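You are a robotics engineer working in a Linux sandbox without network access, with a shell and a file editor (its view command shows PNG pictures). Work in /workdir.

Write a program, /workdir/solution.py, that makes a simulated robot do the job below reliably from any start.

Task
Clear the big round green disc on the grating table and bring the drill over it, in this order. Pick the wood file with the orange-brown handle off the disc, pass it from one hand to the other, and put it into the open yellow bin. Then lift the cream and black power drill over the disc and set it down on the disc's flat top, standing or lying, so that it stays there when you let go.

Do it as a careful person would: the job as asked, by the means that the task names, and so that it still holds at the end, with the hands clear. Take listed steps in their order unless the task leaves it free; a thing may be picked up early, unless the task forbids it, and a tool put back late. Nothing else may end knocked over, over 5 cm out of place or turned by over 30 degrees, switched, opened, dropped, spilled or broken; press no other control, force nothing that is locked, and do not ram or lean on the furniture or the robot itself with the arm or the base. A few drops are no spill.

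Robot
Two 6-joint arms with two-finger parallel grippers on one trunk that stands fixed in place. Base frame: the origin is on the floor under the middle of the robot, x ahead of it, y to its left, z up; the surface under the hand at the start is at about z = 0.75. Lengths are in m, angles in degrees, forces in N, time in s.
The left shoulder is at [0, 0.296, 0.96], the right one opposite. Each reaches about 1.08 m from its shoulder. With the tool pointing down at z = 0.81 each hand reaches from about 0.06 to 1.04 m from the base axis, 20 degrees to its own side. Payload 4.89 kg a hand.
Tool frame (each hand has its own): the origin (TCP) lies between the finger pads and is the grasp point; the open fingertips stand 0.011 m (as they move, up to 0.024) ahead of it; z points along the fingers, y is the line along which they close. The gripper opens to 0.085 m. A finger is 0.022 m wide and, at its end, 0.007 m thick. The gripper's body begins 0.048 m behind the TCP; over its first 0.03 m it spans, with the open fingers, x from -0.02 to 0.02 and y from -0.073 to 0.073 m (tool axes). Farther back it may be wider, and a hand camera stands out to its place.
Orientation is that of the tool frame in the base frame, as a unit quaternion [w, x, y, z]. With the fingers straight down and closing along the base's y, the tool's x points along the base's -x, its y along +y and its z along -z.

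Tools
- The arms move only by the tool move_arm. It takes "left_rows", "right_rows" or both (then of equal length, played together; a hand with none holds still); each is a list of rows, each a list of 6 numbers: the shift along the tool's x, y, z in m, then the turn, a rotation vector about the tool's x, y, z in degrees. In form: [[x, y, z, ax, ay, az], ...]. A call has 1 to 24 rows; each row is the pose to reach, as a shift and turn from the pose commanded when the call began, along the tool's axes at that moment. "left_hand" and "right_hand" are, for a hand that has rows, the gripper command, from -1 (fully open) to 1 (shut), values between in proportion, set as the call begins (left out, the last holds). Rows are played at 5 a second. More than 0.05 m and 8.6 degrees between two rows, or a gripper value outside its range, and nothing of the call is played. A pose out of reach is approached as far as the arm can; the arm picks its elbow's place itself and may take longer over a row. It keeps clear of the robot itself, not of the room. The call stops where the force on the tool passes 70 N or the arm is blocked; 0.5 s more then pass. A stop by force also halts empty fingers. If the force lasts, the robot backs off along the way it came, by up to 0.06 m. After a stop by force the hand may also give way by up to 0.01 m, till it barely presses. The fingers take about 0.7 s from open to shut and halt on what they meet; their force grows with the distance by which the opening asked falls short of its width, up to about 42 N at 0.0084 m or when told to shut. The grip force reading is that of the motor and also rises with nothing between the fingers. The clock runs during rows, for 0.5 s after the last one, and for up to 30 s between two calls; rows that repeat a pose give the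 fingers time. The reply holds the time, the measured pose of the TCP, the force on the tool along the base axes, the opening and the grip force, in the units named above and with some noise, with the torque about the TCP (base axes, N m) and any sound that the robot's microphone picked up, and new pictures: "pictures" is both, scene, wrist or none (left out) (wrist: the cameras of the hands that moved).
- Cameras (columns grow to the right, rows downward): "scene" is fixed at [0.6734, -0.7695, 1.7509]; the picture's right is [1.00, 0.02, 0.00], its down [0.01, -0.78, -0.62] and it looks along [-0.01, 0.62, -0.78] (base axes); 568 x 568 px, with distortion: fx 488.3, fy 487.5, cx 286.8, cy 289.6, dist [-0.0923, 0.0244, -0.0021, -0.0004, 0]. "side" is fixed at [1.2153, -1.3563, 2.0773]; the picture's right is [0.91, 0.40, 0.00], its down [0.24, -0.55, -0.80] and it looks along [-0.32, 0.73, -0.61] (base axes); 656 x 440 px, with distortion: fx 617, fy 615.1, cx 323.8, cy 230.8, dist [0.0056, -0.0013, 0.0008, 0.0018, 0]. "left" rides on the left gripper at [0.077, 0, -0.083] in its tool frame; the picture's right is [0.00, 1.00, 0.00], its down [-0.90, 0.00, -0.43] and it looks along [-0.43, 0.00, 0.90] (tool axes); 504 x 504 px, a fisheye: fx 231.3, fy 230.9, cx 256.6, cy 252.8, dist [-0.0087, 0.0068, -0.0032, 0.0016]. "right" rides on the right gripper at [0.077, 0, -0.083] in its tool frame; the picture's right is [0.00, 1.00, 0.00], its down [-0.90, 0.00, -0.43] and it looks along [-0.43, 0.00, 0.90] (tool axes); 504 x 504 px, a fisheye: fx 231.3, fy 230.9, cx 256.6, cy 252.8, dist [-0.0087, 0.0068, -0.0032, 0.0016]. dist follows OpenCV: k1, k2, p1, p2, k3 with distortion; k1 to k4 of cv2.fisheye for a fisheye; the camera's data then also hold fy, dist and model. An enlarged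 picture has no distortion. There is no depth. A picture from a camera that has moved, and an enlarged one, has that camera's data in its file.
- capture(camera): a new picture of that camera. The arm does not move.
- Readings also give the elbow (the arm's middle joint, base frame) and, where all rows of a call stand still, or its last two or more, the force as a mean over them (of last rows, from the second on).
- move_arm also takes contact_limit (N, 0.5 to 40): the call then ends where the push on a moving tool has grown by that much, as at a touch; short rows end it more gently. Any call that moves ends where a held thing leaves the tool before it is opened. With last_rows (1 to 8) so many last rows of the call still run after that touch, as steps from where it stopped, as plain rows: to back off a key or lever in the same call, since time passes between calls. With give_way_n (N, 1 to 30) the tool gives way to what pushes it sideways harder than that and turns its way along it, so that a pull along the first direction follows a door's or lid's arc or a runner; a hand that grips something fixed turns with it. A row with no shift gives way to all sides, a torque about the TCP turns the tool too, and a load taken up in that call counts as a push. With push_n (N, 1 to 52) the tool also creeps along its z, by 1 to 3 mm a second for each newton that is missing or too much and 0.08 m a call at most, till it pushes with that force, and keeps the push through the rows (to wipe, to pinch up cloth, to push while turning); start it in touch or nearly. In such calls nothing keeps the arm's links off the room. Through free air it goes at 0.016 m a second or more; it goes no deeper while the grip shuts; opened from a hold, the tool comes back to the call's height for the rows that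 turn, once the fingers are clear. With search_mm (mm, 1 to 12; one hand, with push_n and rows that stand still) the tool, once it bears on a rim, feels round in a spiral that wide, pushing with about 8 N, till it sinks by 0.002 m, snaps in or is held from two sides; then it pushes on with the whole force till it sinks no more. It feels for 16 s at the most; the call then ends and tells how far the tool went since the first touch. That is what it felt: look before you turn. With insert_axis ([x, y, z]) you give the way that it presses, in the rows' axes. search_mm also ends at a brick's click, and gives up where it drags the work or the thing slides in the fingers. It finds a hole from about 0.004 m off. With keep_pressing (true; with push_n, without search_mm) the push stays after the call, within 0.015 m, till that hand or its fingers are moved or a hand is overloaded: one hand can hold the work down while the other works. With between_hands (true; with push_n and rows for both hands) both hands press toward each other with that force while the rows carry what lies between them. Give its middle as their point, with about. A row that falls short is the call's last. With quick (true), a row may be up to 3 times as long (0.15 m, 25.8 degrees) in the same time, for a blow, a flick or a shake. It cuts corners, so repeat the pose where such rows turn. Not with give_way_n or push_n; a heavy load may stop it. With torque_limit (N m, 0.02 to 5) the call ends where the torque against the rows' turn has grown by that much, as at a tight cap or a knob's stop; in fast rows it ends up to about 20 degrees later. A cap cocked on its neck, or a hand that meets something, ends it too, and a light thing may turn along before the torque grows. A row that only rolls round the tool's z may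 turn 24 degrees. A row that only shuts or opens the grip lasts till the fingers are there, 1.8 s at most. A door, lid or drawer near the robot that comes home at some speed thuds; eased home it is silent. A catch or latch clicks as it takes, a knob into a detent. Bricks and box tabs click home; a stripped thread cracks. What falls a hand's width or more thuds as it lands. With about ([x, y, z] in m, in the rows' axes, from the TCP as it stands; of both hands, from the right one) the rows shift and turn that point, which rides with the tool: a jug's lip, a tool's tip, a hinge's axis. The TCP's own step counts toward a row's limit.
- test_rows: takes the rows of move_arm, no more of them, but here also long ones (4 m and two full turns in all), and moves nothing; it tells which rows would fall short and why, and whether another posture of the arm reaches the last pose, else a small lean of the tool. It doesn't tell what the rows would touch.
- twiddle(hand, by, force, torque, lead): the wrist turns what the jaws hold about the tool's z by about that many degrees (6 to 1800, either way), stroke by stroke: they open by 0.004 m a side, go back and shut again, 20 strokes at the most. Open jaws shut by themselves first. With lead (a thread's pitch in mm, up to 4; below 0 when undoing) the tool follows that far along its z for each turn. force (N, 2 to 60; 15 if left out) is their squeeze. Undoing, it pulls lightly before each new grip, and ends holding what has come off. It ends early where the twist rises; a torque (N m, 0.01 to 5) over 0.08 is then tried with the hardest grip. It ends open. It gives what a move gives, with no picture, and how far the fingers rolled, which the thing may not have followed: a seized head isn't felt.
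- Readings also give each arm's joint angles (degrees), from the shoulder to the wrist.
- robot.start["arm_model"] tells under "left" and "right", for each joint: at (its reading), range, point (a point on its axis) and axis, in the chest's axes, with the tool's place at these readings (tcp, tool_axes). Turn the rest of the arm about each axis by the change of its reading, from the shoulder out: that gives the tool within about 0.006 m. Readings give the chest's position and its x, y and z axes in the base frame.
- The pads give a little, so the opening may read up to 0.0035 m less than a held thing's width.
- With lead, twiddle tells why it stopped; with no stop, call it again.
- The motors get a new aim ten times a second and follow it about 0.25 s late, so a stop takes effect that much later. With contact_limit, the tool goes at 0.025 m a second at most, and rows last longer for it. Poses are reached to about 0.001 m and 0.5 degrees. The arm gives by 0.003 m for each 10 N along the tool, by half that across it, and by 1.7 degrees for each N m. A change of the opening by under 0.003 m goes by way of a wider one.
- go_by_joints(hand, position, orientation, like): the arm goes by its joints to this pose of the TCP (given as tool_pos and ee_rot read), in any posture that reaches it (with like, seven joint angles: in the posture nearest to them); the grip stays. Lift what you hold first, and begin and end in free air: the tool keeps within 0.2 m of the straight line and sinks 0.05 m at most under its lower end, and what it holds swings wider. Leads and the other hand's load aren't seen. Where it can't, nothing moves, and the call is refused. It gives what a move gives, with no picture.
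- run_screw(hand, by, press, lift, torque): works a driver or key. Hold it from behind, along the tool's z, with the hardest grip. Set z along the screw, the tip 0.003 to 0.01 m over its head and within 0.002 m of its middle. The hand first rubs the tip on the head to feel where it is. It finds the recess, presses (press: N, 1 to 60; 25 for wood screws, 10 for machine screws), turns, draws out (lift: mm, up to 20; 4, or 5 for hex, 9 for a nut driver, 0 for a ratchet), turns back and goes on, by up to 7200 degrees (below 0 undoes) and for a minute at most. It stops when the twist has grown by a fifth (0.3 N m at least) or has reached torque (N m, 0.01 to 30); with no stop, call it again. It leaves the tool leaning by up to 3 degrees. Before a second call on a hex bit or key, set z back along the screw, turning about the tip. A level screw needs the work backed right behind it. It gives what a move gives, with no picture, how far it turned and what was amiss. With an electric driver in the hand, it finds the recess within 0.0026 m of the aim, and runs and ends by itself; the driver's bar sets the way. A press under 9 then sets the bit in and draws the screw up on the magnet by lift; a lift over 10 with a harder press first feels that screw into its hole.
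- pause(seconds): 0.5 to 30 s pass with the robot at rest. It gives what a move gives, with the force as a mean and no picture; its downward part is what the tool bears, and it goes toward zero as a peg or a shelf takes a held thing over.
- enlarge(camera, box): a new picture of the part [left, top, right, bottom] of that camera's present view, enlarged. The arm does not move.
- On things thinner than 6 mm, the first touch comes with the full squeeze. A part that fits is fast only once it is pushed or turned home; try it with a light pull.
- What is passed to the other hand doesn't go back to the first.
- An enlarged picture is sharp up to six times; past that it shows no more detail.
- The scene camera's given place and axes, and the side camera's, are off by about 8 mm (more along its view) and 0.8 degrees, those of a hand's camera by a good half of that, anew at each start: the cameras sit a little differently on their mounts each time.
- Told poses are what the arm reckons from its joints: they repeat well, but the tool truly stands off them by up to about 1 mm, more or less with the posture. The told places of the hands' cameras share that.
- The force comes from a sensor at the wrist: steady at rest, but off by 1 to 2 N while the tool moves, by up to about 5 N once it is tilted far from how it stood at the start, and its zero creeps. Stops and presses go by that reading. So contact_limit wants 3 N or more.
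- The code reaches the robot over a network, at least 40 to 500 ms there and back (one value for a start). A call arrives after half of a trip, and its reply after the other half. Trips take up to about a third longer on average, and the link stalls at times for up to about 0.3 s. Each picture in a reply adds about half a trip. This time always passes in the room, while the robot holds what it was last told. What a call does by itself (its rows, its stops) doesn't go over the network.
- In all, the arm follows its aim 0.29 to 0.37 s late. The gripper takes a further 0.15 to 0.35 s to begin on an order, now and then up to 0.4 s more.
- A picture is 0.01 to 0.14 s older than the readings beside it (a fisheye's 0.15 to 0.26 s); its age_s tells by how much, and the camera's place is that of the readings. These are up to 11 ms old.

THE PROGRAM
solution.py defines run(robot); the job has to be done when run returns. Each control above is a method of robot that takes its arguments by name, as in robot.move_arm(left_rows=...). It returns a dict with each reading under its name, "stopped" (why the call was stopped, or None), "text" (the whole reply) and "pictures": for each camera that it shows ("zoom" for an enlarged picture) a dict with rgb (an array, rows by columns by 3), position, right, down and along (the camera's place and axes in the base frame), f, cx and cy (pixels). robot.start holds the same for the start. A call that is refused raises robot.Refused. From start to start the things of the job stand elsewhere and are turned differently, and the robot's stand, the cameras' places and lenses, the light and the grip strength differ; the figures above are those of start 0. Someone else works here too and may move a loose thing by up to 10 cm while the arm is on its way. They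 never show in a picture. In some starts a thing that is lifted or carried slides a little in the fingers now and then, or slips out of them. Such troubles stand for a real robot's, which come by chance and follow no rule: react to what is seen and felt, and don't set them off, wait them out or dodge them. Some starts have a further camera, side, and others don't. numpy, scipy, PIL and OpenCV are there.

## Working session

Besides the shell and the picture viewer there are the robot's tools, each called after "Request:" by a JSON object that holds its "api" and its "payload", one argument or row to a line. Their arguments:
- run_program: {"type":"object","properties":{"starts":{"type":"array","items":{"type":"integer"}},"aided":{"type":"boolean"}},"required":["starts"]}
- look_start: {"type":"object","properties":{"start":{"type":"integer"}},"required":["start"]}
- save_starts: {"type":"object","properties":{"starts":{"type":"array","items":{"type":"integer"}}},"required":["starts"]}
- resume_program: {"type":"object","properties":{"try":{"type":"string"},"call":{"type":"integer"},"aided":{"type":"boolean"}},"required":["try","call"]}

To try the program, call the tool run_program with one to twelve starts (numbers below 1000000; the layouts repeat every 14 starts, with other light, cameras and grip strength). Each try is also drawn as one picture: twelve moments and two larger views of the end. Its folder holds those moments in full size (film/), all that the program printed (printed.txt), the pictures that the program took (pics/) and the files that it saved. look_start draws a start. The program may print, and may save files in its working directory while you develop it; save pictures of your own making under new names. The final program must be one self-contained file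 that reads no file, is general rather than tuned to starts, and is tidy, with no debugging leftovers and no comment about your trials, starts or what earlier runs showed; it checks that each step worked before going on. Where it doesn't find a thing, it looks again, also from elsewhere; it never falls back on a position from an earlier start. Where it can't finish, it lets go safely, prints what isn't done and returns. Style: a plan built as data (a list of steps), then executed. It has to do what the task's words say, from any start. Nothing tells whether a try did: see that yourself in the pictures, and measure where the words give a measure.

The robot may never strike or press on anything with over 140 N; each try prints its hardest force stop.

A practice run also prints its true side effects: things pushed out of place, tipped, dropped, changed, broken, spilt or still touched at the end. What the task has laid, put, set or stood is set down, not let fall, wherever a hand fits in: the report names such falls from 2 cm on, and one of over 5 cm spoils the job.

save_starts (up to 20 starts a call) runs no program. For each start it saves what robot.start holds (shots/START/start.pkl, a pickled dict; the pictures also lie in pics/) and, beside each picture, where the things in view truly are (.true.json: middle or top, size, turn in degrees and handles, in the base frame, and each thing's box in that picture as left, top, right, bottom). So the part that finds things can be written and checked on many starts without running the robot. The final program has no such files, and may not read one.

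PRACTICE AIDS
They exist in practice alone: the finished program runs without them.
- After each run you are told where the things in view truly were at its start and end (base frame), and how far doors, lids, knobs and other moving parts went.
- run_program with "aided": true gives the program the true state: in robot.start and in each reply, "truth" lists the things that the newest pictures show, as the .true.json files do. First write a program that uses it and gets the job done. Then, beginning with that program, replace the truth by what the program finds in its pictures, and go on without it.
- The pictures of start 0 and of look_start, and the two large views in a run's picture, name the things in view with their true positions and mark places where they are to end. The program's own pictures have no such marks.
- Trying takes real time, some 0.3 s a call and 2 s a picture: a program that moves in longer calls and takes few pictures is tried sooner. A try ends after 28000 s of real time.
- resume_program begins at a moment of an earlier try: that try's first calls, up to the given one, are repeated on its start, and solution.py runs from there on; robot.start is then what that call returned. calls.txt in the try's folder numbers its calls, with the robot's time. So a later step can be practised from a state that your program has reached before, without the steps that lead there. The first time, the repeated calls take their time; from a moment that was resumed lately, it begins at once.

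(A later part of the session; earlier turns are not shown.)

```bash
cd /workdir; cat dev/parts/p8_job.py
```

```text
# ---------------------------------------------------------------- picking up and setting down

def close_in(rig, hand, thing, grip, opening, standoffs):
    """Bring the open hand near a grip (given in the thing's frame), looking again at each standoff."""
    rig.reach(hand, backed(rig.lying[thing] @ grip, standoffs[0]), margin=0.04)
    recheck(rig, thing, rig.look(hand, thing))
    rig.grip(hand, opening)
    for standoff in standoffs[1:]:
        touched = rig.move(hand, backed(rig.lying[thing] @ grip, standoff), touch=8)
        if touched or not still_there(rig, thing, rig.look(hand, thing)):
            abandon(rig, hand, thing, opening)
    return rig.lying[thing] @ grip


def abandon(rig, hand, thing, opening):
    rig.draw_back(hand, opening, 0.08)
    if thing in rig.lying:
        rig.missing.add(thing)
    raise Setback(f"the {hand} hand missed the {thing.name}")


def set_down(rig, hand, poses, hover):
    """Take the load to the first of these poses that has a way to it, lower it until the surface
    bears it, let go and draw back."""
    thing = rig.held[hand].thing
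    goals = (pose @ inverse(rig.held[hand].hold) for pose in islice(poses, 25))
    goal = first((goal for goal in goals if rig.has_way(hand, raised(goal, hover))), f"set the {thing.name} down")
    surface = surface_under(rig, thing.middle(goal @ rig.held[hand].hold))
    rig.reach(hand, raised(goal, hover))
    hanging = rig.upward_force(hand)
    if not rig.move(hand, raised(goal, -0.02), touch=12 if thing is DRILL else 4):
        raise Setback(f"there is nothing under the {thing.name}")
    if thing is DRILL:
        straighten(rig, hand)
        for _ in range(8):
            borne = DRILL_WEIGHT - (rig.upward_force(hand) - hanging)
            if abs(borne) < 3.5:
                break
            rig.move(hand, raised(rig.pose(hand), -0.0003 * borne))
    load = rig.held.pop(hand)
    rig.lying[thing] = thing.levelled(rig.pose(hand) @ load.hold, surface)
    rig.draw_back(hand, min(load.width + 0.03, WIDE), 0.10)
    recheck(rig, thing, rig.look(hand, thing))


def tipping(tool, edge, axis, angle):
    """Tool poses that tip a held thing about an edge that it stands on."""
    return [raised(about(edge, turn(axis, angle * part)) @ tool, 0.004) for part in np.linspace(0, 1, 8)]


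def straighten(rig, hand):
    """If the drill has swung in the fingers, tip it level about the edge that it stands on."""
    if other(hand) in rig.held:
        return
    measure_from_side(rig, hand)
    pose = rig.where(DRILL)
    axis, angle = DRILL.levelling(pose)
    for share in (1, 0.7, 0.4) if angle > 4 else ():
        keys = tipping(rig.pose(hand), DRILL.lowest(pose), axis, angle * share)
        if rig.rate(hand, keys, rig.rider(hand, load=None), 0.005) > NEVER:
            rig.move(hand, *keys, speed=0.3)
            rig.move(hand, raised(rig.pose(hand), -0.02), touch=12)
            return


def places(rig, hand, load, pose, spots, yaws):
    """(merit, pose) for setting a load, which is now at this pose, down with its middle over some spot."""
    thing, rider = load.thing, rig.rider(hand, load.width, load)
    for roll in (0, -35, 35) if thing is FILE else (0,):
        level = thing.levelled(pose @ turn(X, roll), 0)
        middle = thing.middle(level) * (1, 1, 0)
        for spot, yaw in product(spots, yaws):
            place = shift(*spot[:2], surface_under(rig, spot)) @ turn(UP, yaw) @ shift(*-middle) @ level
            tool = place @ inverse(load.hold)
            merit = rig.rate(hand, [raised(tool, 0.06), tool, backed(tool, 0.1)], rider, -0.006, ignore=thing)
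            if merit > NEVER and (thing is FILE or rig.arms[hand].ease([pose @ inverse(load.hold), tool]) > 0):
                yield merit - 0.05 * abs(yaw) - 0.2 * abs(roll), place


def round_about(point, radii):
    return [point, *(point + carry(turn(UP, heading), X * radius)
                     for radius, heading in product(radii, range(0, 360, 45)))]


def put_aside(rig, hand):
    """Set a load down within easy reach: on the disc, or on the table round the drill's first place."""
    load, base = rig.held[hand], rig.arms[hand].base
    spots = round_about(rig.disc, (0.07,)) + round_about(rig.first_places[DRILL], (0.1, 0.18, 0.26))
    spots = [spot for spot in spots if not 0.1 < np.linalg.norm((spot - rig.disc)[:2]) < 0.38]
    options = places(rig, hand, load, rig.where(load.thing), spots, range(-180, 180, 30))
    set_down(rig, hand, ranked((merit - 60 * np.linalg.norm(load.thing.middle(place) - base), place)
                               for merit, place in options), 0.05)


def first_or_regrip(rig, hand, options, purpose):
    """The best of the options. If there is none, the load is put aside to be gripped anew."""
    choices = ranked(options)
    if not choices:
        put_aside(rig, hand)
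    return first(choices, purpose)


# ---------------------------------------------------------------- the file

# The way into the bin: the file's slope, how far it is held back, and its height over the floor.
BIN_WAY = ((10, 0.03, 0.28), (10, 0.03, 0.17), (20, 0.035, 0.10), (20, 0.003, 0.06), (18, 0, 0.003), (4, 0, 0.002))

# Where a lying file can be gripped: how far from its butt, the opening to come with, and the merit.
Spot = namedtuple("Spot", "along opening merit")
GIVER_SPOTS = [Spot(0.05, 0.055, 0), Spot(0.025, 0.048, -25)]
TAKER_SPOTS = [Spot(0.136, 0.036, 35), Spot(0.06, 0.05, 40), Spot(0.185, 0.036, 30),
               Spot(0.025, 0.048, 20), Spot(0.225, 0.036, 15)]

# The taker's grips at the root of the blade, with their merits: on its flats, or on its edges.
BLADE_GRIPS = [(merit, BLADE @ turn(X, roll) @ downward(0.016, 0, 0) @ turn(Y, -5) @ shift(0, 0, -0.008))
               for merit, roll in ((0, 90), (0, -90), (-20, 0), (-20, 180))]


def chord(hold):
    """In the tool frame: the middle of the held file, x along it away from the camera, z to the wrist."""
    ends = carry(hold, [(0, 0, 0), FILE_TIP])
    along = ends[1] - ends[0]
    return frame(ends.mean(0), x=-UP, z=-along * np.sign(along[0])) @ turn(X + UP, 180)


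def bin_ways(rig, load):
    """Tool poses that take the held file slantwise down onto either diagonal of the bin's floor."""
    to_tool = inverse(chord(load.hold))
    outline = carry(to_tool @ load.hold, FILE.corners)
    _, tip = finger_state(load.width)
    low_points = np.vstack([carry(load.hold, FILE.corners),
                            block((-0.011, -load.width / 2 - 0.007, tip), (0.011, load.width / 2 + 0.007, tip))])
    for side in (1, -1):
        headings = [turn(UP, 90 + side * yaw) for yaw in np.arange(20, 40, 0.25)]
        heading = min(headings, key=lambda each: (np.ptp(carry(each, outline), axis=0)[:2] - BIN_INSIDE).max())
        laid = carry(heading, outline) * (1, 1, 0)
        centred = rig.lying[BIN] @ shift(*-(laid.min(0) + laid.max(0)) / 2) @ heading
        keys = []
        for slope, back, height in BIN_WAY:
            tool = centred @ shift(-back, 0, 0) @ turn(Y, slope) @ turn(X, 0.7 * side * slope) @ to_tool
            keys.append(raised(tool, TABLE + BIN_FLOOR + height - carry(tool, low_points)[:, 2].min()))
        yield keys


def free_bin_ways(rig, load):
    """(merit, way) for the taker with this load."""
    rider = rig.rider(rig.taker, load.width, load)
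    return [(rig.rate(rig.taker, thread(keys), rider, -0.004, ignore=FILE), keys) for keys in bin_ways(rig, load)]


def room_over_bin(rig, drill):
    """The clearance between the drill at this pose and the taker on its best way into the bin."""
    load = rig.held.get(rig.taker)
    if load is None or load.thing is not FILE:
        load = Load(FILE, inverse(BLADE_GRIPS[0][1]), 0.005)
    rider, rooms = rig.rider(rig.taker, load.width, load), []
    for keys in bin_ways(rig, load):
        path = thread(keys)
        if rig.arms[rig.taker].ease(path) > 4:
            spheres = placed(path, rider)
            rooms.append((DRILL.distance(drill, spheres[..., :3]) - spheres[..., 3]).min())
    return max(rooms, default=np.inf)


def within_bin(rig, points, height):
    x, y, z = carry(inverse(rig.lying[BIN]) @ rig.lying[FILE], points).T
    return np.all((abs(x) < BIN_INSIDE[0] / 2 + 0.008) & (abs(y) < BIN_INSIDE[1] / 2 + 0.008) & (z < height))


def file_in_bin(rig):
    return rig.passed and FILE in rig.lying and within_bin(rig, FILE.mass_centre, BIN_RIM - 0.02)


def file_sticks_out(rig):
    return file_in_bin(rig) and not within_bin(rig, [(0.02, 0, 0), (0.22, 0, 0)], BIN_RIM)


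def grips_at(rig, hand, spot):
    """(merit, grip in the file's frame) for getting the fingertips past the lying file at this spot."""
    pose = rig.lying[FILE]
    square = about(FILE.middle(pose), turn(*FILE.levelling(pose)).T)
    level = inverse(square) @ pose
    point = carry(level, (spot.along, 0, 0) if spot.along < FERRULE else carry(BLADE, (spot.along - FERRULE, 0, 0)))
    rider, (_, tip) = rig.rider(hand, spot.opening), finger_state(spot.opening)
    for facing, pitch, roll in product((1, -1), range(-40, 41, 10), range(-30, 31, 10)):
        tool = square @ frame(point, x=level[:3, 0] * facing, z=-UP) @ turn(X, roll) @ turn(Y, pitch)
        merit = rig.rate(hand, sweep(backed(tool, tip - 0.002), backed(tool, 0.11)), rider, 0.001, ignore=FILE)
        if merit > NEVER:
            merit += facing * (3 if hand == rig.giver else -8) - 0.4 * abs(pitch) - 0.5 * abs(roll)
            yield merit, inverse(pose) @ backed(tool, 0.011)


def file_grips(rig):
    """(merit, (hand, spot, grip)). Once the file has been passed, the taker is preferred, above all
    with a grip that lets it go straight on to the bin. No other grip takes the file out of the bin."""
    for hand, spot in [*product([rig.giver], GIVER_SPOTS), *product([rig.taker] * rig.passed, TAKER_SPOTS)]:
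        misses = rig.vain_grips[spot]
        for merit, grip in grips_at(rig, hand, spot):
            direct = spot == TAKER_SPOTS[0] and ranked(free_bin_ways(rig, Load(FILE, inverse(grip), 0.005))) != []
            if direct or not file_in_bin(rig):
                yield merit + spot.merit + 30 * direct - 20 * misses * (misses - 1), (hand, spot, grip)


def pick_file(rig):
    """Go down round the file until the fingertips touch what it lies on, and leave them room to shut."""
    hand, spot, grip = first(ranked(file_grips(rig)), "grip the file")
    rig.vain_grips[spot] += 1
    tool = close_in(rig, hand, FILE, grip, spot.opening, (0.09, 0.03))
    touched = rig.move(hand, backed(tool, -0.009), touch=5)
    rig.move(hand, backed(rig.pose(hand), 0.0256 - finger_state(spot.opening)[1]) if touched else tool)
    if not (still_there(rig, FILE, rig.look(hand, FILE)) and gap(rig.pose(hand), rig.lying[FILE] @ grip)[0] < 0.016
            and rig.seize(hand, FILE, 0.002, 0.036)):
        abandon(rig, hand, FILE, spot.opening)
    rig.vain_grips.clear()
    rig.move(hand, backed(rig.pose(hand), 0.06))
    if spot.along > FERRULE:
        measure_blade_hold(rig, hand, [own_view(rig, hand)])


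def measure_blade_hold(rig, hand, views):
    """The pads turn the blade onto its flats or its edges; the views tell which way up."""
    load = rig.held[hand] = rig.held[hand]._replace(width=rig.opening(hand))
    blade = load.hold @ BLADE
    root, along = blade[:3, 3] * (1, 0, 1), blade[:3, 0] * (1, 0, 1)
    normal = Y if load.width < 0.011 else np.cross(along, Y)
    normals = sorted((normal, -normal), key=lambda each: -each @ blade[:3, 2])
    measure_hold(rig, hand, views, [frame(root, along, each) @ inverse(BLADE) for each in normals])


def taker_grips(rig, tool, load):
    """(merit, grip) for the taker while the giver is at this pose."""
    partner, rider = rig.body(rig.giver, tool, load=False), rig.rider(rig.taker, 0.04)
    links = rig.arms[rig.giver].links(tool)
    for merit, grip in BLADE_GRIPS:
        taking = tool @ load.hold @ grip
        if taking[2, 2] < -0.2:
            mine = rig.arms[rig.taker].links(taking)
            apart = (sphere_distance(mine[:, :3], links) - mine[:, 3]).min()
            yield (merit + 200 * min(apart, 0.12)
                   + rig.rate(rig.taker, [taking, backed(taking, 0.12)], rider, 0.012, partner)), grip


def pass_file(rig):
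    """The giver holds the file out over the disc, and the taker takes it by the blade."""
    giver, taker = rig.giver, rig.taker
    load, rider = rig.held[giver], rig.rider(giver)
    towards = unit((rig.arms[taker].base - rig.disc) * (1, 1, 0))
    options = []
    for lead, yaw, roll in product((0.12, 0.18), range(0, 360, 15), (-45, -30, 30, 45)):
        tool = shift(*rig.disc + lead * towards + 0.14 * UP) @ turn(UP, yaw) @ turn(X, roll) @ inverse(chord(load.hold))
        merit = rig.rate(giver, [tool, backed(tool, 0.1)], rider, 0.04) - 60 * lead - 0.02 * gap(rig.pose(giver), tool)[1]
        if merit > NEVER:
            options += [(merit + extra, (tool, grip)) for extra, grip in taker_grips(rig, tool, load)]
    tool, grip = first_or_regrip(rig, giver, options, "pass the file")
    rig.reach(giver, tool)
    rig.grip(taker, WIDE)
    rig.reach(taker, backed(rig.where(FILE) @ grip, 0.12))
    measure_hold(rig, giver, [own_view(rig, giver), rig.look(taker, FILE)])
    grip = first(ranked(taker_grips(rig, rig.pose(giver), rig.held[giver])), "take the file as it is held")
    rig.grip(taker, 0.04)
    rig.reach(taker, backed(rig.where(FILE) @ grip, 0.06), margin=0.025)
    if rig.move(taker, rig.where(FILE) @ grip, touch=6) or not rig.seize(taker, FILE, 0.002, 0.022):
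        abandon(rig, taker, FILE, 0.04)
    rig.passed = True
    rig.draw_back(giver, 0.06, 0.1)
    measure_blade_hold(rig, taker, [own_view(rig, taker), rig.look(giver, FILE)])


def bin_file(rig):
    """Go down into the bin by stages, looking at each; lay the file on its floor and see that it lies there."""
    hand = rig.taker

    def way():
        return first_or_regrip(rig, hand, free_bin_ways(rig, rig.held[hand]), "bring the file into the bin")

    def look_at_bin():
        view = own_view(rig, hand)
        recheck(rig, BIN, view.behind(placed(rig.where(FILE), FILE.spheres + (0, 0, 0, 0.004)),
                                      placed(rig.pose(hand), hand_outline(rig.opening(hand)))))
        return view

    rig.reach(hand, way()[0])
    held = refine(FILE, [look_at_bin()], rig.where(FILE), BUT_ROLL, rig.pose(hand), firmness=5)
    if held.agreement < RECOGNISED or FILE.moved(held.pose, rig.where(FILE)) > 0.009 or rig.file_caught:
        measure_from_side(rig, hand)
    rig.reach(hand, way()[1])
    look_at_bin()
    keys = way()
    rig.file_caught = rig.move(hand, *keys[2:], touch=4) and rig.pose(hand)[2, 3] > keys[-1][2, 3] + 0.018
    if rig.file_caught:
        rig.move(hand, *[key for key in keys[:1:-1] if key[2, 3] > rig.pose(hand)[2, 3]], keys[1])
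        raise Setback("the file met something on its way into the bin")
    inside = own_view(rig, hand)
    if colour_maps(inside.rgb)[YELLOW, :int(inside.centre[1])].mean() < 0.3:
        rig.move(hand, *keys[:0:-1])
        rig.missing.add(BIN)
        raise Setback("the bin is not round the file")
    load = rig.held.pop(hand)
    rig.lying[FILE] = FILE.levelled(rig.pose(hand) @ load.hold, TABLE + BIN_FLOOR)
    rig.draw_back(hand, load.width + 0.019, 0.08)
    rig.move(hand, raised(rig.pose(hand), 0.12))
    rig.grip(hand, WIDE)
    for thing in (BIN, FILE):
        recheck(rig, thing, rig.look(hand, thing))


# ---------------------------------------------------------------- the drill

def is_tipped(pose):
    return pose[2, 0] < -0.5


def drill_grips(pose):
    """(merit, grip in the drill's frame): on its handle if it lies on its side, else on its barrel."""
    if abs(pose[2, 1]) > 0.7:
        for facing, pitch, roll in product((1, -1), range(-45, 46, 15), range(-30, 31, 15)):
            grip = frame((-0.004, 0, 0.108), x=facing * UP, z=-Y * np.sign(pose[2, 1]))
            yield -0.3 * abs(pitch) - 0.6 * abs(roll), backed(grip @ turn(X, roll) @ turn(Y, pitch), 0.003)
    else:
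        for tilt, facing in product(range(-45, 50, 5), (1, -1)):
            sine, cosine = math.sin(math.radians(tilt)), math.cos(math.radians(tilt))
            fingertips = (0.0215 + 0.011 * cosine, 0, 0.1905 - 0.011 * abs(sine))
            yield (5 * facing - 0.3 * abs(tilt - (-10 if is_tipped(pose) else 25)),
                   backed(frame(fingertips, -facing * X, (-sine, 0, -cosine)), 0.0194))


def lift_off(pose, tool):
    """Tool poses that take the drill just off the ground. If it is tipped, it is stood up first."""
    keys = tipping(tool, carry(pose, DRILL_TOE), *tilt_between(pose[:3, 2], UP)) if is_tipped(pose) else [tool]
    return [*keys, raised(keys[-1], 0.025)]


def drill_plans(rig, pose, destinations, hands):
    """Each (hand, grip) by which the drill can be taken from this pose to a destination, the best first."""
    options = []
    for hand, (merit, grip) in product(hands, drill_grips(pose)):
        rider = rig.rider(hand, WIDE, None)
        if (DRILL.distance(inverse(grip), rider[:, :3]) - rider[:, 3]).min() > 0.006:
            keys = [backed(pose @ grip, 0.1), *lift_off(pose, pose @ grip)]
            merit += rig.rate(hand, keys, rider, 0.002, ignore=DRILL) + 10 * (hand == rig.giver)
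            options.append((merit, (hand, grip, keys[-1] @ inverse(grip))))
    return ((hand, grip) for hand, grip, lifted in ranked(options)
            if exists(destinations(rig, hand, Load(DRILL, inverse(grip), 0.058), lifted)))


def nearest_places(rig, hand, load, pose, point, radii):
    options = places(rig, hand, load, pose, round_about(point, radii), range(-90, 91, 15))
    return ranked((merit - 100 * np.linalg.norm((DRILL.middle(place) - point)[:2]), place) for merit, place in options)


def disc_places(rig, hand, load, pose):
    return nearest_places(rig, hand, load, pose, rig.disc, (0.05, 0.1))


def handy_places(rig, hand, load, pose):
    """Places near the drill where it is clear of the bin and from where it can go to the disc."""
    for place in nearest_places(rig, hand, load, pose, DRILL.middle(pose), (0.04, 0.08, 0.14)):
        if ((file_in_bin(rig) or room_over_bin(rig, place) > 0.035)
                and exists(drill_plans(rig, place, disc_places, [rig.giver]))):
            yield place


def move_drill(rig, destinations, hover):
    """Pick the drill up, unless it is held, and set it down at the best of its destinations."""
    if not rig.holder(DRILL):
        free = [hand for hand in HANDS if hand not in rig.held]
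        hand, grip = first(drill_plans(rig, rig.lying[DRILL], destinations, free), "move the drill")
        rig.grip(hand, WIDE)
        tool = close_in(rig, hand, DRILL, grip, WIDE, (0.10, 0.035, 0))
        if gap(rig.pose(hand), tool)[0] > 0.012 or not rig.seize(hand, DRILL, 0.03, 0.066):
            abandon(rig, hand, DRILL, WIDE)
        rig.move(hand, *lift_off(rig.where(DRILL), rig.pose(hand)), speed=0.2)
    hand = rig.holder(DRILL)
    set_down(rig, hand, destinations(rig, hand, rig.held[hand], rig.where(DRILL)), hover)


def shift_drill(rig):
    move_drill(rig, handy_places, 0.025)


def drill_to_disc(rig):
    if DRILL in rig.lying and not exists(drill_plans(rig, rig.lying[DRILL], disc_places, HANDS)):
        shift_drill(rig)
    move_drill(rig, disc_places, 0.055)
    rig.drill_set = True


def drill_on_disc(rig):
    return (rig.drill_set and DRILL in rig.lying and not is_tipped(rig.lying[DRILL])
            and np.linalg.norm((DRILL.middle(rig.lying[DRILL]) - rig.disc)[:2]) < 0.15)


# ---------------------------------------------------------------- the plan

def withdraw(rig):
    for hand in HANDS:
        rig.park(hand)


# A step is tried until it is done or has had so many setbacks. Only a needed one then ends the job.
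Step = namedtuple("Step", "name action done patience needed", defaults=(6, True))

PLAN = [
    Step("find the disc", find_disc, lambda rig: rig.disc is not None),
    Step("check the cameras", check_cameras, lambda rig: set(rig.colour_gains) == {*HANDS, *rig.fixed_cameras}),
    Step("find the bin, the file and the drill", find_missing, lambda rig: not rig.missing),
    Step("make room over the bin", shift_drill,
         lambda rig: file_in_bin(rig) or (DRILL in rig.lying and room_over_bin(rig, rig.lying[DRILL]) > 0.015)),
    Step("pick up the file", pick_file, lambda rig: rig.holder(FILE) or file_in_bin(rig), 8),
    Step("pass the file", pass_file, lambda rig: rig.passed and rig.holder(FILE) != rig.giver),
    Step("put the file into the bin", bin_file, file_in_bin),
    Step("take the file up again if it sticks out", pick_file, lambda rig: not file_sticks_out(rig), 2, False),
    Step("set the drill on the disc", drill_to_disc, drill_on_disc),
    Step("take the hands away", withdraw, lambda rig: all(map(rig.is_parked, HANDS))),
]


def give_up(rig, step):
    for hand in HANDS:
        try:
            if hand in rig.held:
                put_aside(rig, hand)
            rig.park(hand)
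        except Setback as setback:
            print(f"While letting go: {setback}")
    print("Not done:", "; ".join(each.name for each in PLAN[PLAN.index(step):] if each.needed))


def run(robot):
    rig, setbacks = Rig(robot), Counter()

    def due(step):
        return not step.done(rig) and (step.needed or setbacks[step] < step.patience)

    while step := next(filter(due, PLAN), None):
        if setbacks[step] == step.patience:
            return give_up(rig, step)
        try:
            step.action(rig)
            if not step.done(rig):
                raise Setback("it has not turned out as it should")
        except Setback as setback:
            print(f"Setback in '{step.name}': {setback}")
            setbacks[step] += 1
    print("Done: the file is in the bin and the drill is on the disc.")
```

```bash
cd /workdir; cat dev/parts/p6_rig.py dev/parts/p7_look.py
```

```text
# ---------------------------------------------------------------- the robot among the things

HANDS = ("right", "left")
WIDE = 0.085
NEVER = -np.inf

# What a hand holds: the thing, its pose in the tool frame, and the opening when it was gripped.
Load = namedtuple("Load", "thing hold width")

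Way = namedtuple("Way", "state cost path")
CLEAR, TIGHT, BARRED = range(3)


class Setback(Exception):
    """Something went other than planned."""


def other(hand):
    return "left" if hand == "right" else "right"


def downward(x, y, z):
    return frame((x, y, z), x=-X, z=-UP)


def parking(hand):
    return downward(0.42, 0.5 if hand == "left" else -0.5, 1.25)


def ranked(options):
    """The choices of those (merit, choice) pairs that can be done, the best first."""
    return [choice for merit, choice in sorted(options, key=lambda option: -option[0]) if merit > NEVER]


def exists(choices):
    return any(True for _ in choices)


def first(choices, purpose):
    for choice in choices:
        return choice
    raise Setback(f"there is no way to {purpose}")


class Rig:
    """The robot, and what is known of the things round it."""

    def __init__(self, robot):
        self.robot, self.now = robot, robot.start
        chest = np.array(robot.start["chest position"])
        self.arms = {hand: Arm(robot.start["arm_model"][hand], chest) for hand in HANDS}
        self.fixed_cameras = [name for name in robot.start["pictures"] if name not in HANDS]
        self.camera_offsets, self.colour_gains = {}, {}
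        self.disc = None
        self.lying = {}
        self.missing = {FILE, BIN, DRILL}
        self.first_places, self.sightings = {}, {}
        self.vain_looks, self.vain_grips = [], Counter()
        self.held = {}
        self.giver = self.taker = None
        self.passed = self.file_caught = self.drill_set = False

    # Readings

    def pose(self, hand):
        w, *xyz = self.now[f"{hand}_ee_rot"]
        pose = shift(*self.now[f"{hand}_tool_pos"])
        pose[:3, :3] = Rotation.from_quat([*xyz, w]).as_matrix()
        return pose

    def opening(self, hand):
        return self.now[f"{hand}_grip_width"]

    def upward_force(self, hand):
        return self.now[f"{hand}_contact_force"][2]

    def holder(self, thing):
        return next((hand for hand, load in self.held.items() if load.thing is thing), None)

    def where(self, thing):
        hand = self.holder(thing)
        return self.pose(hand) @ self.held[hand].hold if hand else self.lying.get(thing)

    def look(self, camera, thing=None, fingers_hide=True):
        """A new view, which knows what stands in the way of this thing."""
        picture = self.call("capture", camera=camera)["pictures"][camera]
        blind = [self.body(hand, load=False) for hand in HANDS if hand != camera]
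        blind += [placed(self.where(each), each.spheres + (0, 0, 0, 0.003)) for each in (FILE, DRILL)
                  if each is not thing and each not in self.missing]
        offset = np.zeros(3)
        if camera in HANDS:
            offset = self.pose(camera)[:3, :3] @ self.camera_offsets.get(camera, offset)
            if fingers_hide:
                blind.append(placed(self.pose(camera), hand_outline(self.opening(camera))))
        return View(picture, offset, self.colour_gains.get(camera, 1.0), np.vstack(blind), self.lying.get(BIN))

    # Reach and clearance

    def rider(self, hand, opening=None, load=True):
        """The hand and its load as spheres in the tool frame. True stands for its present load."""
        load = self.held.get(hand) if load is True else load
        spheres = hand_spheres(self.opening(hand) if opening is None else opening)
        return np.vstack([spheres, placed(load.hold, load.thing.spheres)]) if load else spheres

    def body(self, hand, pose=None, load=True):
        pose = self.pose(hand) if pose is None else pose
        return np.vstack([self.arms[hand].links(pose), placed(pose, self.rider(hand, load=load))])

    def busy_partner(self, hand):
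        """The other arm's body if it holds something; an empty one would make way."""
        return self.body(other(hand)) if other(hand) in self.held else None

    def distances(self, points, partner=None, ignore=None):
        """Distances of points to the disc, to each thing and to a partner arm."""
        found = [thing.distance(pose, points) for thing, pose in self.lying.items()
                 if thing is not ignore and thing not in self.missing]
        if self.disc is not None:
            found.append(disc_distance(points - self.disc))
        if partner is not None:
            found.append(sphere_distance(points, partner))
        return found

    def clearances(self, hand, poses, rider, partner, ignore=None):
        """The clearance from each obstacle at each pose. While a thing is missing, all below the
        disc's top counts as taken."""
        spheres = np.concatenate([self.arms[hand].posture(poses)[2], placed(poses, rider)], 1)
        points = spheres[..., :3]
        floor = np.maximum(points[..., 2] - (DISC_TOP if self.missing else TABLE), 0.3 - points[..., 0])
        return (np.array([floor, *self.distances(points, partner, ignore)]) - spheres[..., 3]).min(-1)

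    def rate(self, hand, poses, rider, least, partner=None, ignore=None):
        """How comfortably the hand passes through these poses with at least this clearance."""
        ease = self.arms[hand].ease(poses)
        if ease < 4:
            return NEVER
        partner = self.busy_partner(hand) if partner is None else partner
        spare = self.clearances(hand, np.array(poses), rider, partner, ignore).min(1) - least
        return min(ease, 22) - 300 * np.maximum(0.025 - spare, 0).sum() if spare.min() > 0 else NEVER

    def drafts(self, hand, goal):
        """Plain ways to a pose, the shortest first: out, across and in. The drill stays level."""
        start = self.pose(hand)
        anchor = inverse(start) @ shift(*DRILL.middle(self.where(DRILL))) if self.holder(DRILL) == hand else np.eye(4)
        top = max(start[2, 3], goal[2, 3])

        def vias(pose):
            inward = unit((self.arms[hand].base - pose[:3, 3]) * (1, 1, 0))
            moves = product((0, 0.1, 0.25), top - pose[2, 3] + np.array([0, 0.08, 0.2]))
            return [pose, backed(pose, 0.1), *(shift(*inward * pull + UP * rise) @ pose for pull, rise in moves)]

        def leg(a, b, long_way=False):
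            return sweep(a @ anchor, b @ anchor, long_way) @ inverse(anchor)

        outs, ins = [leg(start, via) for via in vias(start)], [leg(via, goal) for via in vias(goal)]
        return sorted((np.concatenate([out, leg(out[-1], back[0], long_way)[1:], back[1:]])
                       for out, back, long_way in product(outs, ins, (False, True))), key=len)

    def route(self, hand, goal, partner, margin):
        """The best Way to a pose: short, within reach and with about this margin to things."""
        rider, start = self.rider(hand), self.pose(hand)
        ends = self.clearances(hand, np.array([start, goal]), rider, partner).min(1, keepdims=True)
        least_ease = min(0.5, self.arms[hand].ease([start]) - 1)

        def judged(path, limit=np.inf):
            ease = self.arms[hand].posture(path)[1]
            cost = len(path) + 0.2 * (np.maximum(8 - ease, 0) ** 2).sum()
            if cost > limit:
                return Way(BARRED, np.inf, path)
            room = self.clearances(hand, path, rider, partner)
            state = sum((room < np.minimum(ends - 0.003, least)).any() for least in (margin / 3, 0.003))
            cost += 20 * (np.maximum(1 - room / margin, 0) ** 2).sum()
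            return Way(BARRED if ease.min() < least_ease else state, cost, path)

        def better(*ways):
            return min(ways, key=lambda way: way[:2])

        best = Way(BARRED, np.inf, None)
        for path in self.drafts(hand, goal):
            best = better(best, judged(path, best.cost if best.state == CLEAR else np.inf))
        room = self.clearances(hand, best.path, rider, partner)
        if best.state != CLEAR or (room < 0.7 * np.minimum(ends, margin)).any():
            best = better(best, judged(relaxed(best.path, lambda path: judged(path).cost)))
        return best

    def has_way(self, hand, goal):
        return self.route(hand, goal, self.busy_partner(hand), 0.05).state == CLEAR

    # Moving

    def call(self, control, **arguments):
        """Use a control of the robot, and see that no load has been lost."""
        try:
            self.now = {**self.now, **getattr(self.robot, control)(**arguments)}
        except self.robot.Refused as refusal:
            raise Setback(f"{control} was refused: {refusal}") from refusal
        for hand, load in self.held.items():
            slipped = f"{hand}_rows" in arguments and "left the tool" in (self.now["stopped"] or "")
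            if slipped or self.opening(hand) < 0.4 * load.width:
                self.unload(hand)
                self.missing.add(load.thing)
                self.call("pause", seconds=2.0)
                raise Setback(f"the {load.thing.name} slipped out of the {hand} hand")
        return self.now

    def play(self, hand, path, speed, touch=None):
        """Run along a path, easing in and out. Tells whether a touch of this force ended it."""
        steps = np.array([gap(a, b) for a, b in zip(path, path[1:])]) / (0.04, 7.0)
        effort = np.r_[0, np.cumsum(steps.max(1) + 1e-6)] / speed
        calls = math.ceil(effort[-1] / 20)
        count = math.ceil(effort[-1] / calls) + 2
        pace = np.minimum(np.minimum(np.arange(1, count + 1), np.arange(count, 0, -1)), 3)
        shares = np.append(np.cumsum(pace) / pace.sum(), 1)
        for call in range(calls):
            at = np.minimum((call + shares) / calls, 1) * effort[-1]
            start = self.pose(hand)
            local = inverse(start) @ path
            shifts = [np.interp(at, effort, local[:, axis, 3]) for axis in range(3)]
            turns = Slerp(effort, Rotation.from_matrix(local[:, :3, :3]))(at).as_rotvec(degrees=True)
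            arguments = {f"{hand}_rows": np.column_stack([*shifts, turns]).tolist()}
            if touch:
                arguments["contact_limit"] = touch
            stopped = self.call("move_arm", **arguments)["stopped"]
            if stopped and touch and "as was asked" in stopped:
                return True
            if stopped:
                raise Setback(f"the {hand} hand was stopped: {stopped}")
            aim = start @ shift(*np.array(shifts)[:, -1]) @ turn(turns[-1], np.linalg.norm(turns[-1]))
            distance, angle = gap(self.pose(hand), aim)
            if distance > 0.015 or angle > 5:
                raise Setback(f"the {hand} hand fell short")
        return False

    def make_way(self, hand, path, room):
        """Park the other hand if it is empty and leaves less than this room along the path."""
        if other(hand) not in self.held:
            if self.clearances(hand, path, self.rider(hand), self.body(other(hand)))[-1].min() < room:
                self.park(other(hand))

    def move(self, hand, *keys, speed=0.4, touch=None):
        """Go straight through these poses."""
        path = thread([self.pose(hand), *keys])
        self.make_way(hand, path, 0.04)
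        return self.play(hand, path, speed, touch)

    def reach(self, hand, goal, margin=0.05):
        """Find a way to a pose and take it."""
        state, _, path = self.route(hand, goal, self.busy_partner(hand), margin)
        if state == BARRED:
            raise Setback(f"the {hand} hand has no clear way")
        self.make_way(hand, path, 0.08)
        self.play(hand, path, 0.6 if hand in self.held else 1.0)

    def is_parked(self, hand):
        return gap(self.pose(hand), parking(hand))[0] < 0.02

    def park(self, hand):
        if not self.is_parked(hand):
            state, _, path = self.route(hand, parking(hand), self.body(other(hand)), 0.06)
            if state == BARRED:
                raise Setback(f"the {hand} hand can't make way")
            self.play(hand, path, 0.8)

    def grip(self, hand, opening):
        if abs(self.opening(hand) - opening) > 0.004:
            self.call("move_arm", **{f"{hand}_rows": [[0] * 6] * 6, f"{hand}_hand": 1 - 2 * opening / WIDE})

    def seize(self, hand, thing, narrowest, widest):
        """Shut the hand. If the opening fits, the thing is its load. The pads square it up, unless
        it is heavy and gripped aslant."""
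        hold = inverse(self.pose(hand)) @ self.where(thing)
        self.grip(hand, 0)
        if not narrowest < self.opening(hand) < widest:
            return False
        across = max(hold[:3, :3].T, key=lambda axis: abs(axis[1]))
        axis, angle = tilt_between(across, Y * np.sign(across[1]))
        if thing is FILE or angle < 8:
            hold = turn(axis, angle) @ hold
            hold[1, 3] = 0
        self.held.pop(self.holder(thing), None)
        self.lying.pop(thing, None)
        self.held[hand] = Load(thing, hold, self.opening(hand))
        return True

    def unload(self, hand):
        load = self.held.pop(hand)
        self.lying[load.thing] = self.pose(hand) @ load.hold

    def draw_back(self, hand, opening, distance):
        """Open the fingers, then take the hand straight back."""
        self.grip(hand, opening)
        self.move(hand, backed(self.pose(hand), distance))


# ---------------------------------------------------------------- looking round

CAMERA = np.array([0.077, 0, -0.083])
LOOKOUTS = [("right", downward(0.62, -0.4, 1.32)), ("left", downward(0.62, 0.2, 1.27)),
            ("left", downward(0.8, 0.3, 1.2)), ("right", downward(0.75, -0.1, 1.25)),
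            ("left", downward(0.45, 0.0, 1.25)), ("right", downward(0.45, -0.7, 1.25))]


def glances(rig, thing=None):
    """Views that take no move."""
    return [rig.look(camera, thing) for camera in (*rig.fixed_cameras, *HANDS) if camera not in rig.held]


def lookouts(rig, thing=None):
    """Views of the workplace from one place above it after another."""
    for hand, pose in LOOKOUTS:
        if hand not in rig.held and rig.rate(hand, [pose], rig.rider(hand), 0.05) > NEVER and rig.has_way(hand, pose):
            rig.reach(hand, pose)
            yield rig.look(hand, thing)


def viewpoints(rig, hand, points, thing=None, distances=(0.33, 0.42, 0.55), aim=0):
    """(merit, direction, tool pose) of the ways in which a hand's camera can look at some points.
    With aim 0 they lie ahead of the camera, beside the fingers. A loaded hand looks past its load."""
    target, rider = points.mean(0), rig.rider(hand)
    directions = [(0, 0), *product((20, 40, 60), range(0, 360, 30))]
    for (tilt, heading), distance, skew in product(directions, distances, (-33, 33) if hand in rig.held else (0,)):
        way = carry(turn(UP, heading) @ turn(Y, tilt), -UP)
        eye = target - way * distance
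        pose = frame(eye, x=rig.arms[hand].base - target, z=way) @ turn(X, skew) @ turn(Y, aim) @ shift(*-CAMERA)
        merit = rig.rate(hand, [pose], rider, 0.045)
        if merit > NEVER:
            lines = np.linspace(eye, points, 50)[:-2]
            covered = np.min(rig.distances(lines, rig.busy_partner(hand), thing), (0, 1)) < 0.004
            yield merit - 40 * covered.mean() - 30 * distance - 10 * gap(rig.pose(hand), pose)[0], way, pose


def inspect(rig, thing, pose, liking, hands=HANDS):
    """A view of the thing's place from close by, from a direction that `liking` rates well."""
    points = carry(pose, thing.middles)
    options = ranked((merit + liking(way) - 15 * (hand in rig.held), (hand, viewpoint))
                     for hand in hands if rig.holder(DRILL) != hand
                     for merit, way, viewpoint in viewpoints(rig, hand, points, thing))
    hand, viewpoint = first((option for option in options[:25] if rig.has_way(*option)), f"look at the {thing.name}")
    rig.reach(hand, viewpoint)
    return rig.look(hand, thing)


def find_disc(rig):
    votes = 0
    for view in chain((rig.look(camera) for camera in rig.fixed_cameras), lookouts(rig)):
        votes = votes + disc_votes(view)
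        middle = GROUND.reshape(-1, 2)[votes.argmax()]
        rival = votes[np.linalg.norm(GROUND - middle, axis=2) > 0.1].max()
        if view.fisheye and votes.max() > max(0.4, 1.3 * rival):
            rig.disc = np.append(middle, DISC_TOP)
            rig.giver, rig.taker = sorted(HANDS, key=lambda hand: np.linalg.norm(rig.arms[hand].base - rig.disc))
            return
    raise Setback("the disc is not to be seen")


def check_hand_camera(rig, hand):
    """Find how a hand's camera sits and how it shows colours, with the fingertips before the disc."""
    rig.grip(hand, WIDE)
    spot = rig.disc + 0.04 * unit((rig.arms[hand].base - rig.disc) * (1, 1, 0))
    poses = ranked((merit - 15 * way[2], pose)
                   for merit, way, pose in viewpoints(rig, hand, spot[None], distances=(0.27,), aim=39))
    brightest, estimates = np.asarray(rig.robot.start["pictures"][hand]["rgb"], np.float32), [np.zeros(3)]
    gains = np.ones(3)
    for pose in poses[:4]:
        rig.reach(hand, pose)
        view = rig.look(hand)
        gains = colour_gains(view, rig.disc)
        view.rgb = brightest = np.maximum(brightest, view.rgb)
        offset = camera_offset(view, rig.pose(hand), rig.opening(hand))
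        if offset is not None:
            estimates.append(offset)
            if np.linalg.norm(estimates[-1] - estimates[-2]) < 0.0012:
                break
    rig.park(hand)
    rig.camera_offsets[hand], rig.colour_gains[hand] = estimates[-1], gains


def check_cameras(rig):
    for camera in (*HANDS, *rig.fixed_cameras):
        if camera in HANDS and camera not in rig.colour_gains:
            check_hand_camera(rig, camera)
        elif camera not in rig.colour_gains:
            rig.colour_gains[camera] = colour_gains(rig.look(camera), rig.disc)


def surface_under(rig, point):
    return DISC_TOP if np.linalg.norm((point - rig.disc)[:2]) < 0.28 else TABLE


def likely(rig, thing, views, near, rests):
    """Plausible matches for a thing in any of these views, the best and the nearest to a hint first."""
    def merit(match):
        distance = 0 if near is None else np.linalg.norm((thing.middle(match.pose) - near)[:2])
        return match.agreement * math.sqrt(match.shown) - 0.3 * max(distance - 0.2, 0)
    return ranked((merit(match), match) for view in views for match in search(thing, view, rig.disc, rests)
                  if match.agreement > 0.5 and match.shown > 0.25)


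def guesses(rig, thing):
    """Poses at which the thing may be: where it was last known, then what the cameras suggest."""
    near = rig.disc if thing is FILE else None
    if thing in rig.lying:
        near = thing.middle(rig.lying[thing])
        yield thing.rested(rig.lying[thing], surface_under(rig, near))
    for views in chain([glances(rig, thing)], ([view] for view in lookouts(rig, thing))):
        yield from (match.pose for match in likely(rig, thing, views, near, thing.rests)[:3])


def find(rig, thing):
    """Go and look at one guess after another until the thing is plainly seen."""
    disturbed = thing is not BIN and thing in rig.lying
    rests = thing.rests + FILE_LEANS if disturbed and thing is FILE else thing.rests
    visited = []
    for guess in guesses(rig, thing):
        spot = thing.middle(guess)
        if any(np.linalg.norm(spot - earlier) < 0.06 for earlier in visited):
            continue
        visited.append(spot)
        tried = [unit(spot - eye) for target, eye in rig.vain_looks if np.linalg.norm(spot - target) < 0.1]
        view = inspect(rig, thing, guess,
                       lambda way: -40 * abs(way[2] + 0.93) - 40 * sum(way @ each > 0.93 for each in tried))
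        matches = likely(rig, thing, [view], spot, rests)
        rig.sightings[thing] = [view]
        if matches and (disturbed or thing is DRILL or np.linalg.norm(thing.middle(matches[0].pose) - spot) > 0.1):
            matches = from_two_sides(rig, thing, matches[:5])
        if matches and matches[0].agreement > RECOGNISED and matches[0].shown > 0.5:
            rig.lying[thing] = matches[0].pose
            rig.first_places.setdefault(thing, thing.middle(matches[0].pose))
            rig.missing.remove(thing)
            rig.vain_looks.clear()
            return
        rig.vain_looks.append((spot, view.position))
    raise Setback(f"the {thing.name} is not to be seen")


def from_two_sides(rig, thing, matches):
    """Check matches from another side as well, which also tells whether the thing leans on something."""
    pose, views = matches[0].pose, rig.sightings[thing]
    before, across = unit(thing.middle(pose) - views[0].position), unit(np.cross(UP, pose[:3, 0]))
    views.append(inspect(rig, thing, pose,
                         lambda way: 30 * abs(way @ across) - 20 * way[2] - 2 * abs(tilt_between(way, before)[1] - 40)))
    options = []
    for match in matches:
        level = thing.levelled(match.pose, surface_under(rig, thing.middle(match.pose)))
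        options.append((0.06, refine(thing, views, level)))
        if thing is not BIN:
            options.append((0, refine_leaning(thing, views, match.pose, 0.06)))
    return ranked((match.agreement + bonus, match) for bonus, match in options
                  if thing.lowest(match.pose)[2] > TABLE - 0.04)


def find_missing(rig):
    for hand in HANDS:
        if hand not in rig.held:
            rig.grip(hand, WIDE)
    for thing in (BIN, DRILL, FILE):
        if thing in rig.missing:
            find(rig, thing)


def still_there(rig, thing, view):
    """Take the thing's pose afresh from a view, if it is about where it was."""
    pose = rig.lying[thing]
    if thing.levelling(pose)[1] < 5:
        match, leeway = refine(thing, [view], pose, firmness=3 * (thing is FILE)), 0.035
    else:
        rig.sightings[thing].append(view)
        match, leeway = refine_leaning(thing, rig.sightings[thing], pose, 0.04), 0.07
    if match.agreement < STILL_THERE[thing] or thing.moved(match.pose, pose) > leeway:
        return False
    rig.lying[thing] = match.pose
    return True


def recheck(rig, thing, view):
    if not still_there(rig, thing, view):
        rig.missing.add(thing)
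        raise Setback(f"the {thing.name} is not where it was")


def measure_hold(rig, hand, views, holds=None):
    """Fit to the views how the load sits in the hand. `holds` are the guesses, the likeliest first."""
    load, tool = rig.held[hand], rig.pose(hand)

    def fitted(guesses):
        matches = (refine(load.thing, views, tool @ hold, IN_JAWS, tool, firmness=2 if views[1:] else 6)
                   for hold in guesses)
        return ranked((match.agreement - 0.015 * order, match) for order, match in enumerate(matches))[0]

    match = fitted(holds or [load.hold])
    if match.agreement < RECOGNISED and views[1:]:
        match = fitted(turn(Y, swing) @ inverse(tool) @ match.pose for swing in (0, -25, 25, -50, 50, -75, 75))
    if match.agreement > 0.5:
        rig.held[hand] = load._replace(hold=inverse(tool) @ match.pose)


def own_view(rig, hand):
    """The hand's view of its load. A handle that reaches out under the camera is in front of the fingers."""
    load = rig.held[hand]
    return rig.look(hand, load.thing, fingers_hide=load.thing is DRILL or load.hold[0, 3] < 0.09)


def measure_from_side(rig, hand):
    """Let the other hand look at the load from the side, where a swing shows best."""
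    thing, across = rig.held[hand].thing, rig.pose(hand)[:3, 1]
    side_view = inspect(rig, thing, rig.where(thing), lambda way: 50 * abs(way @ across), [other(hand)])
    measure_hold(rig, hand, [own_view(rig, hand), side_view])
```

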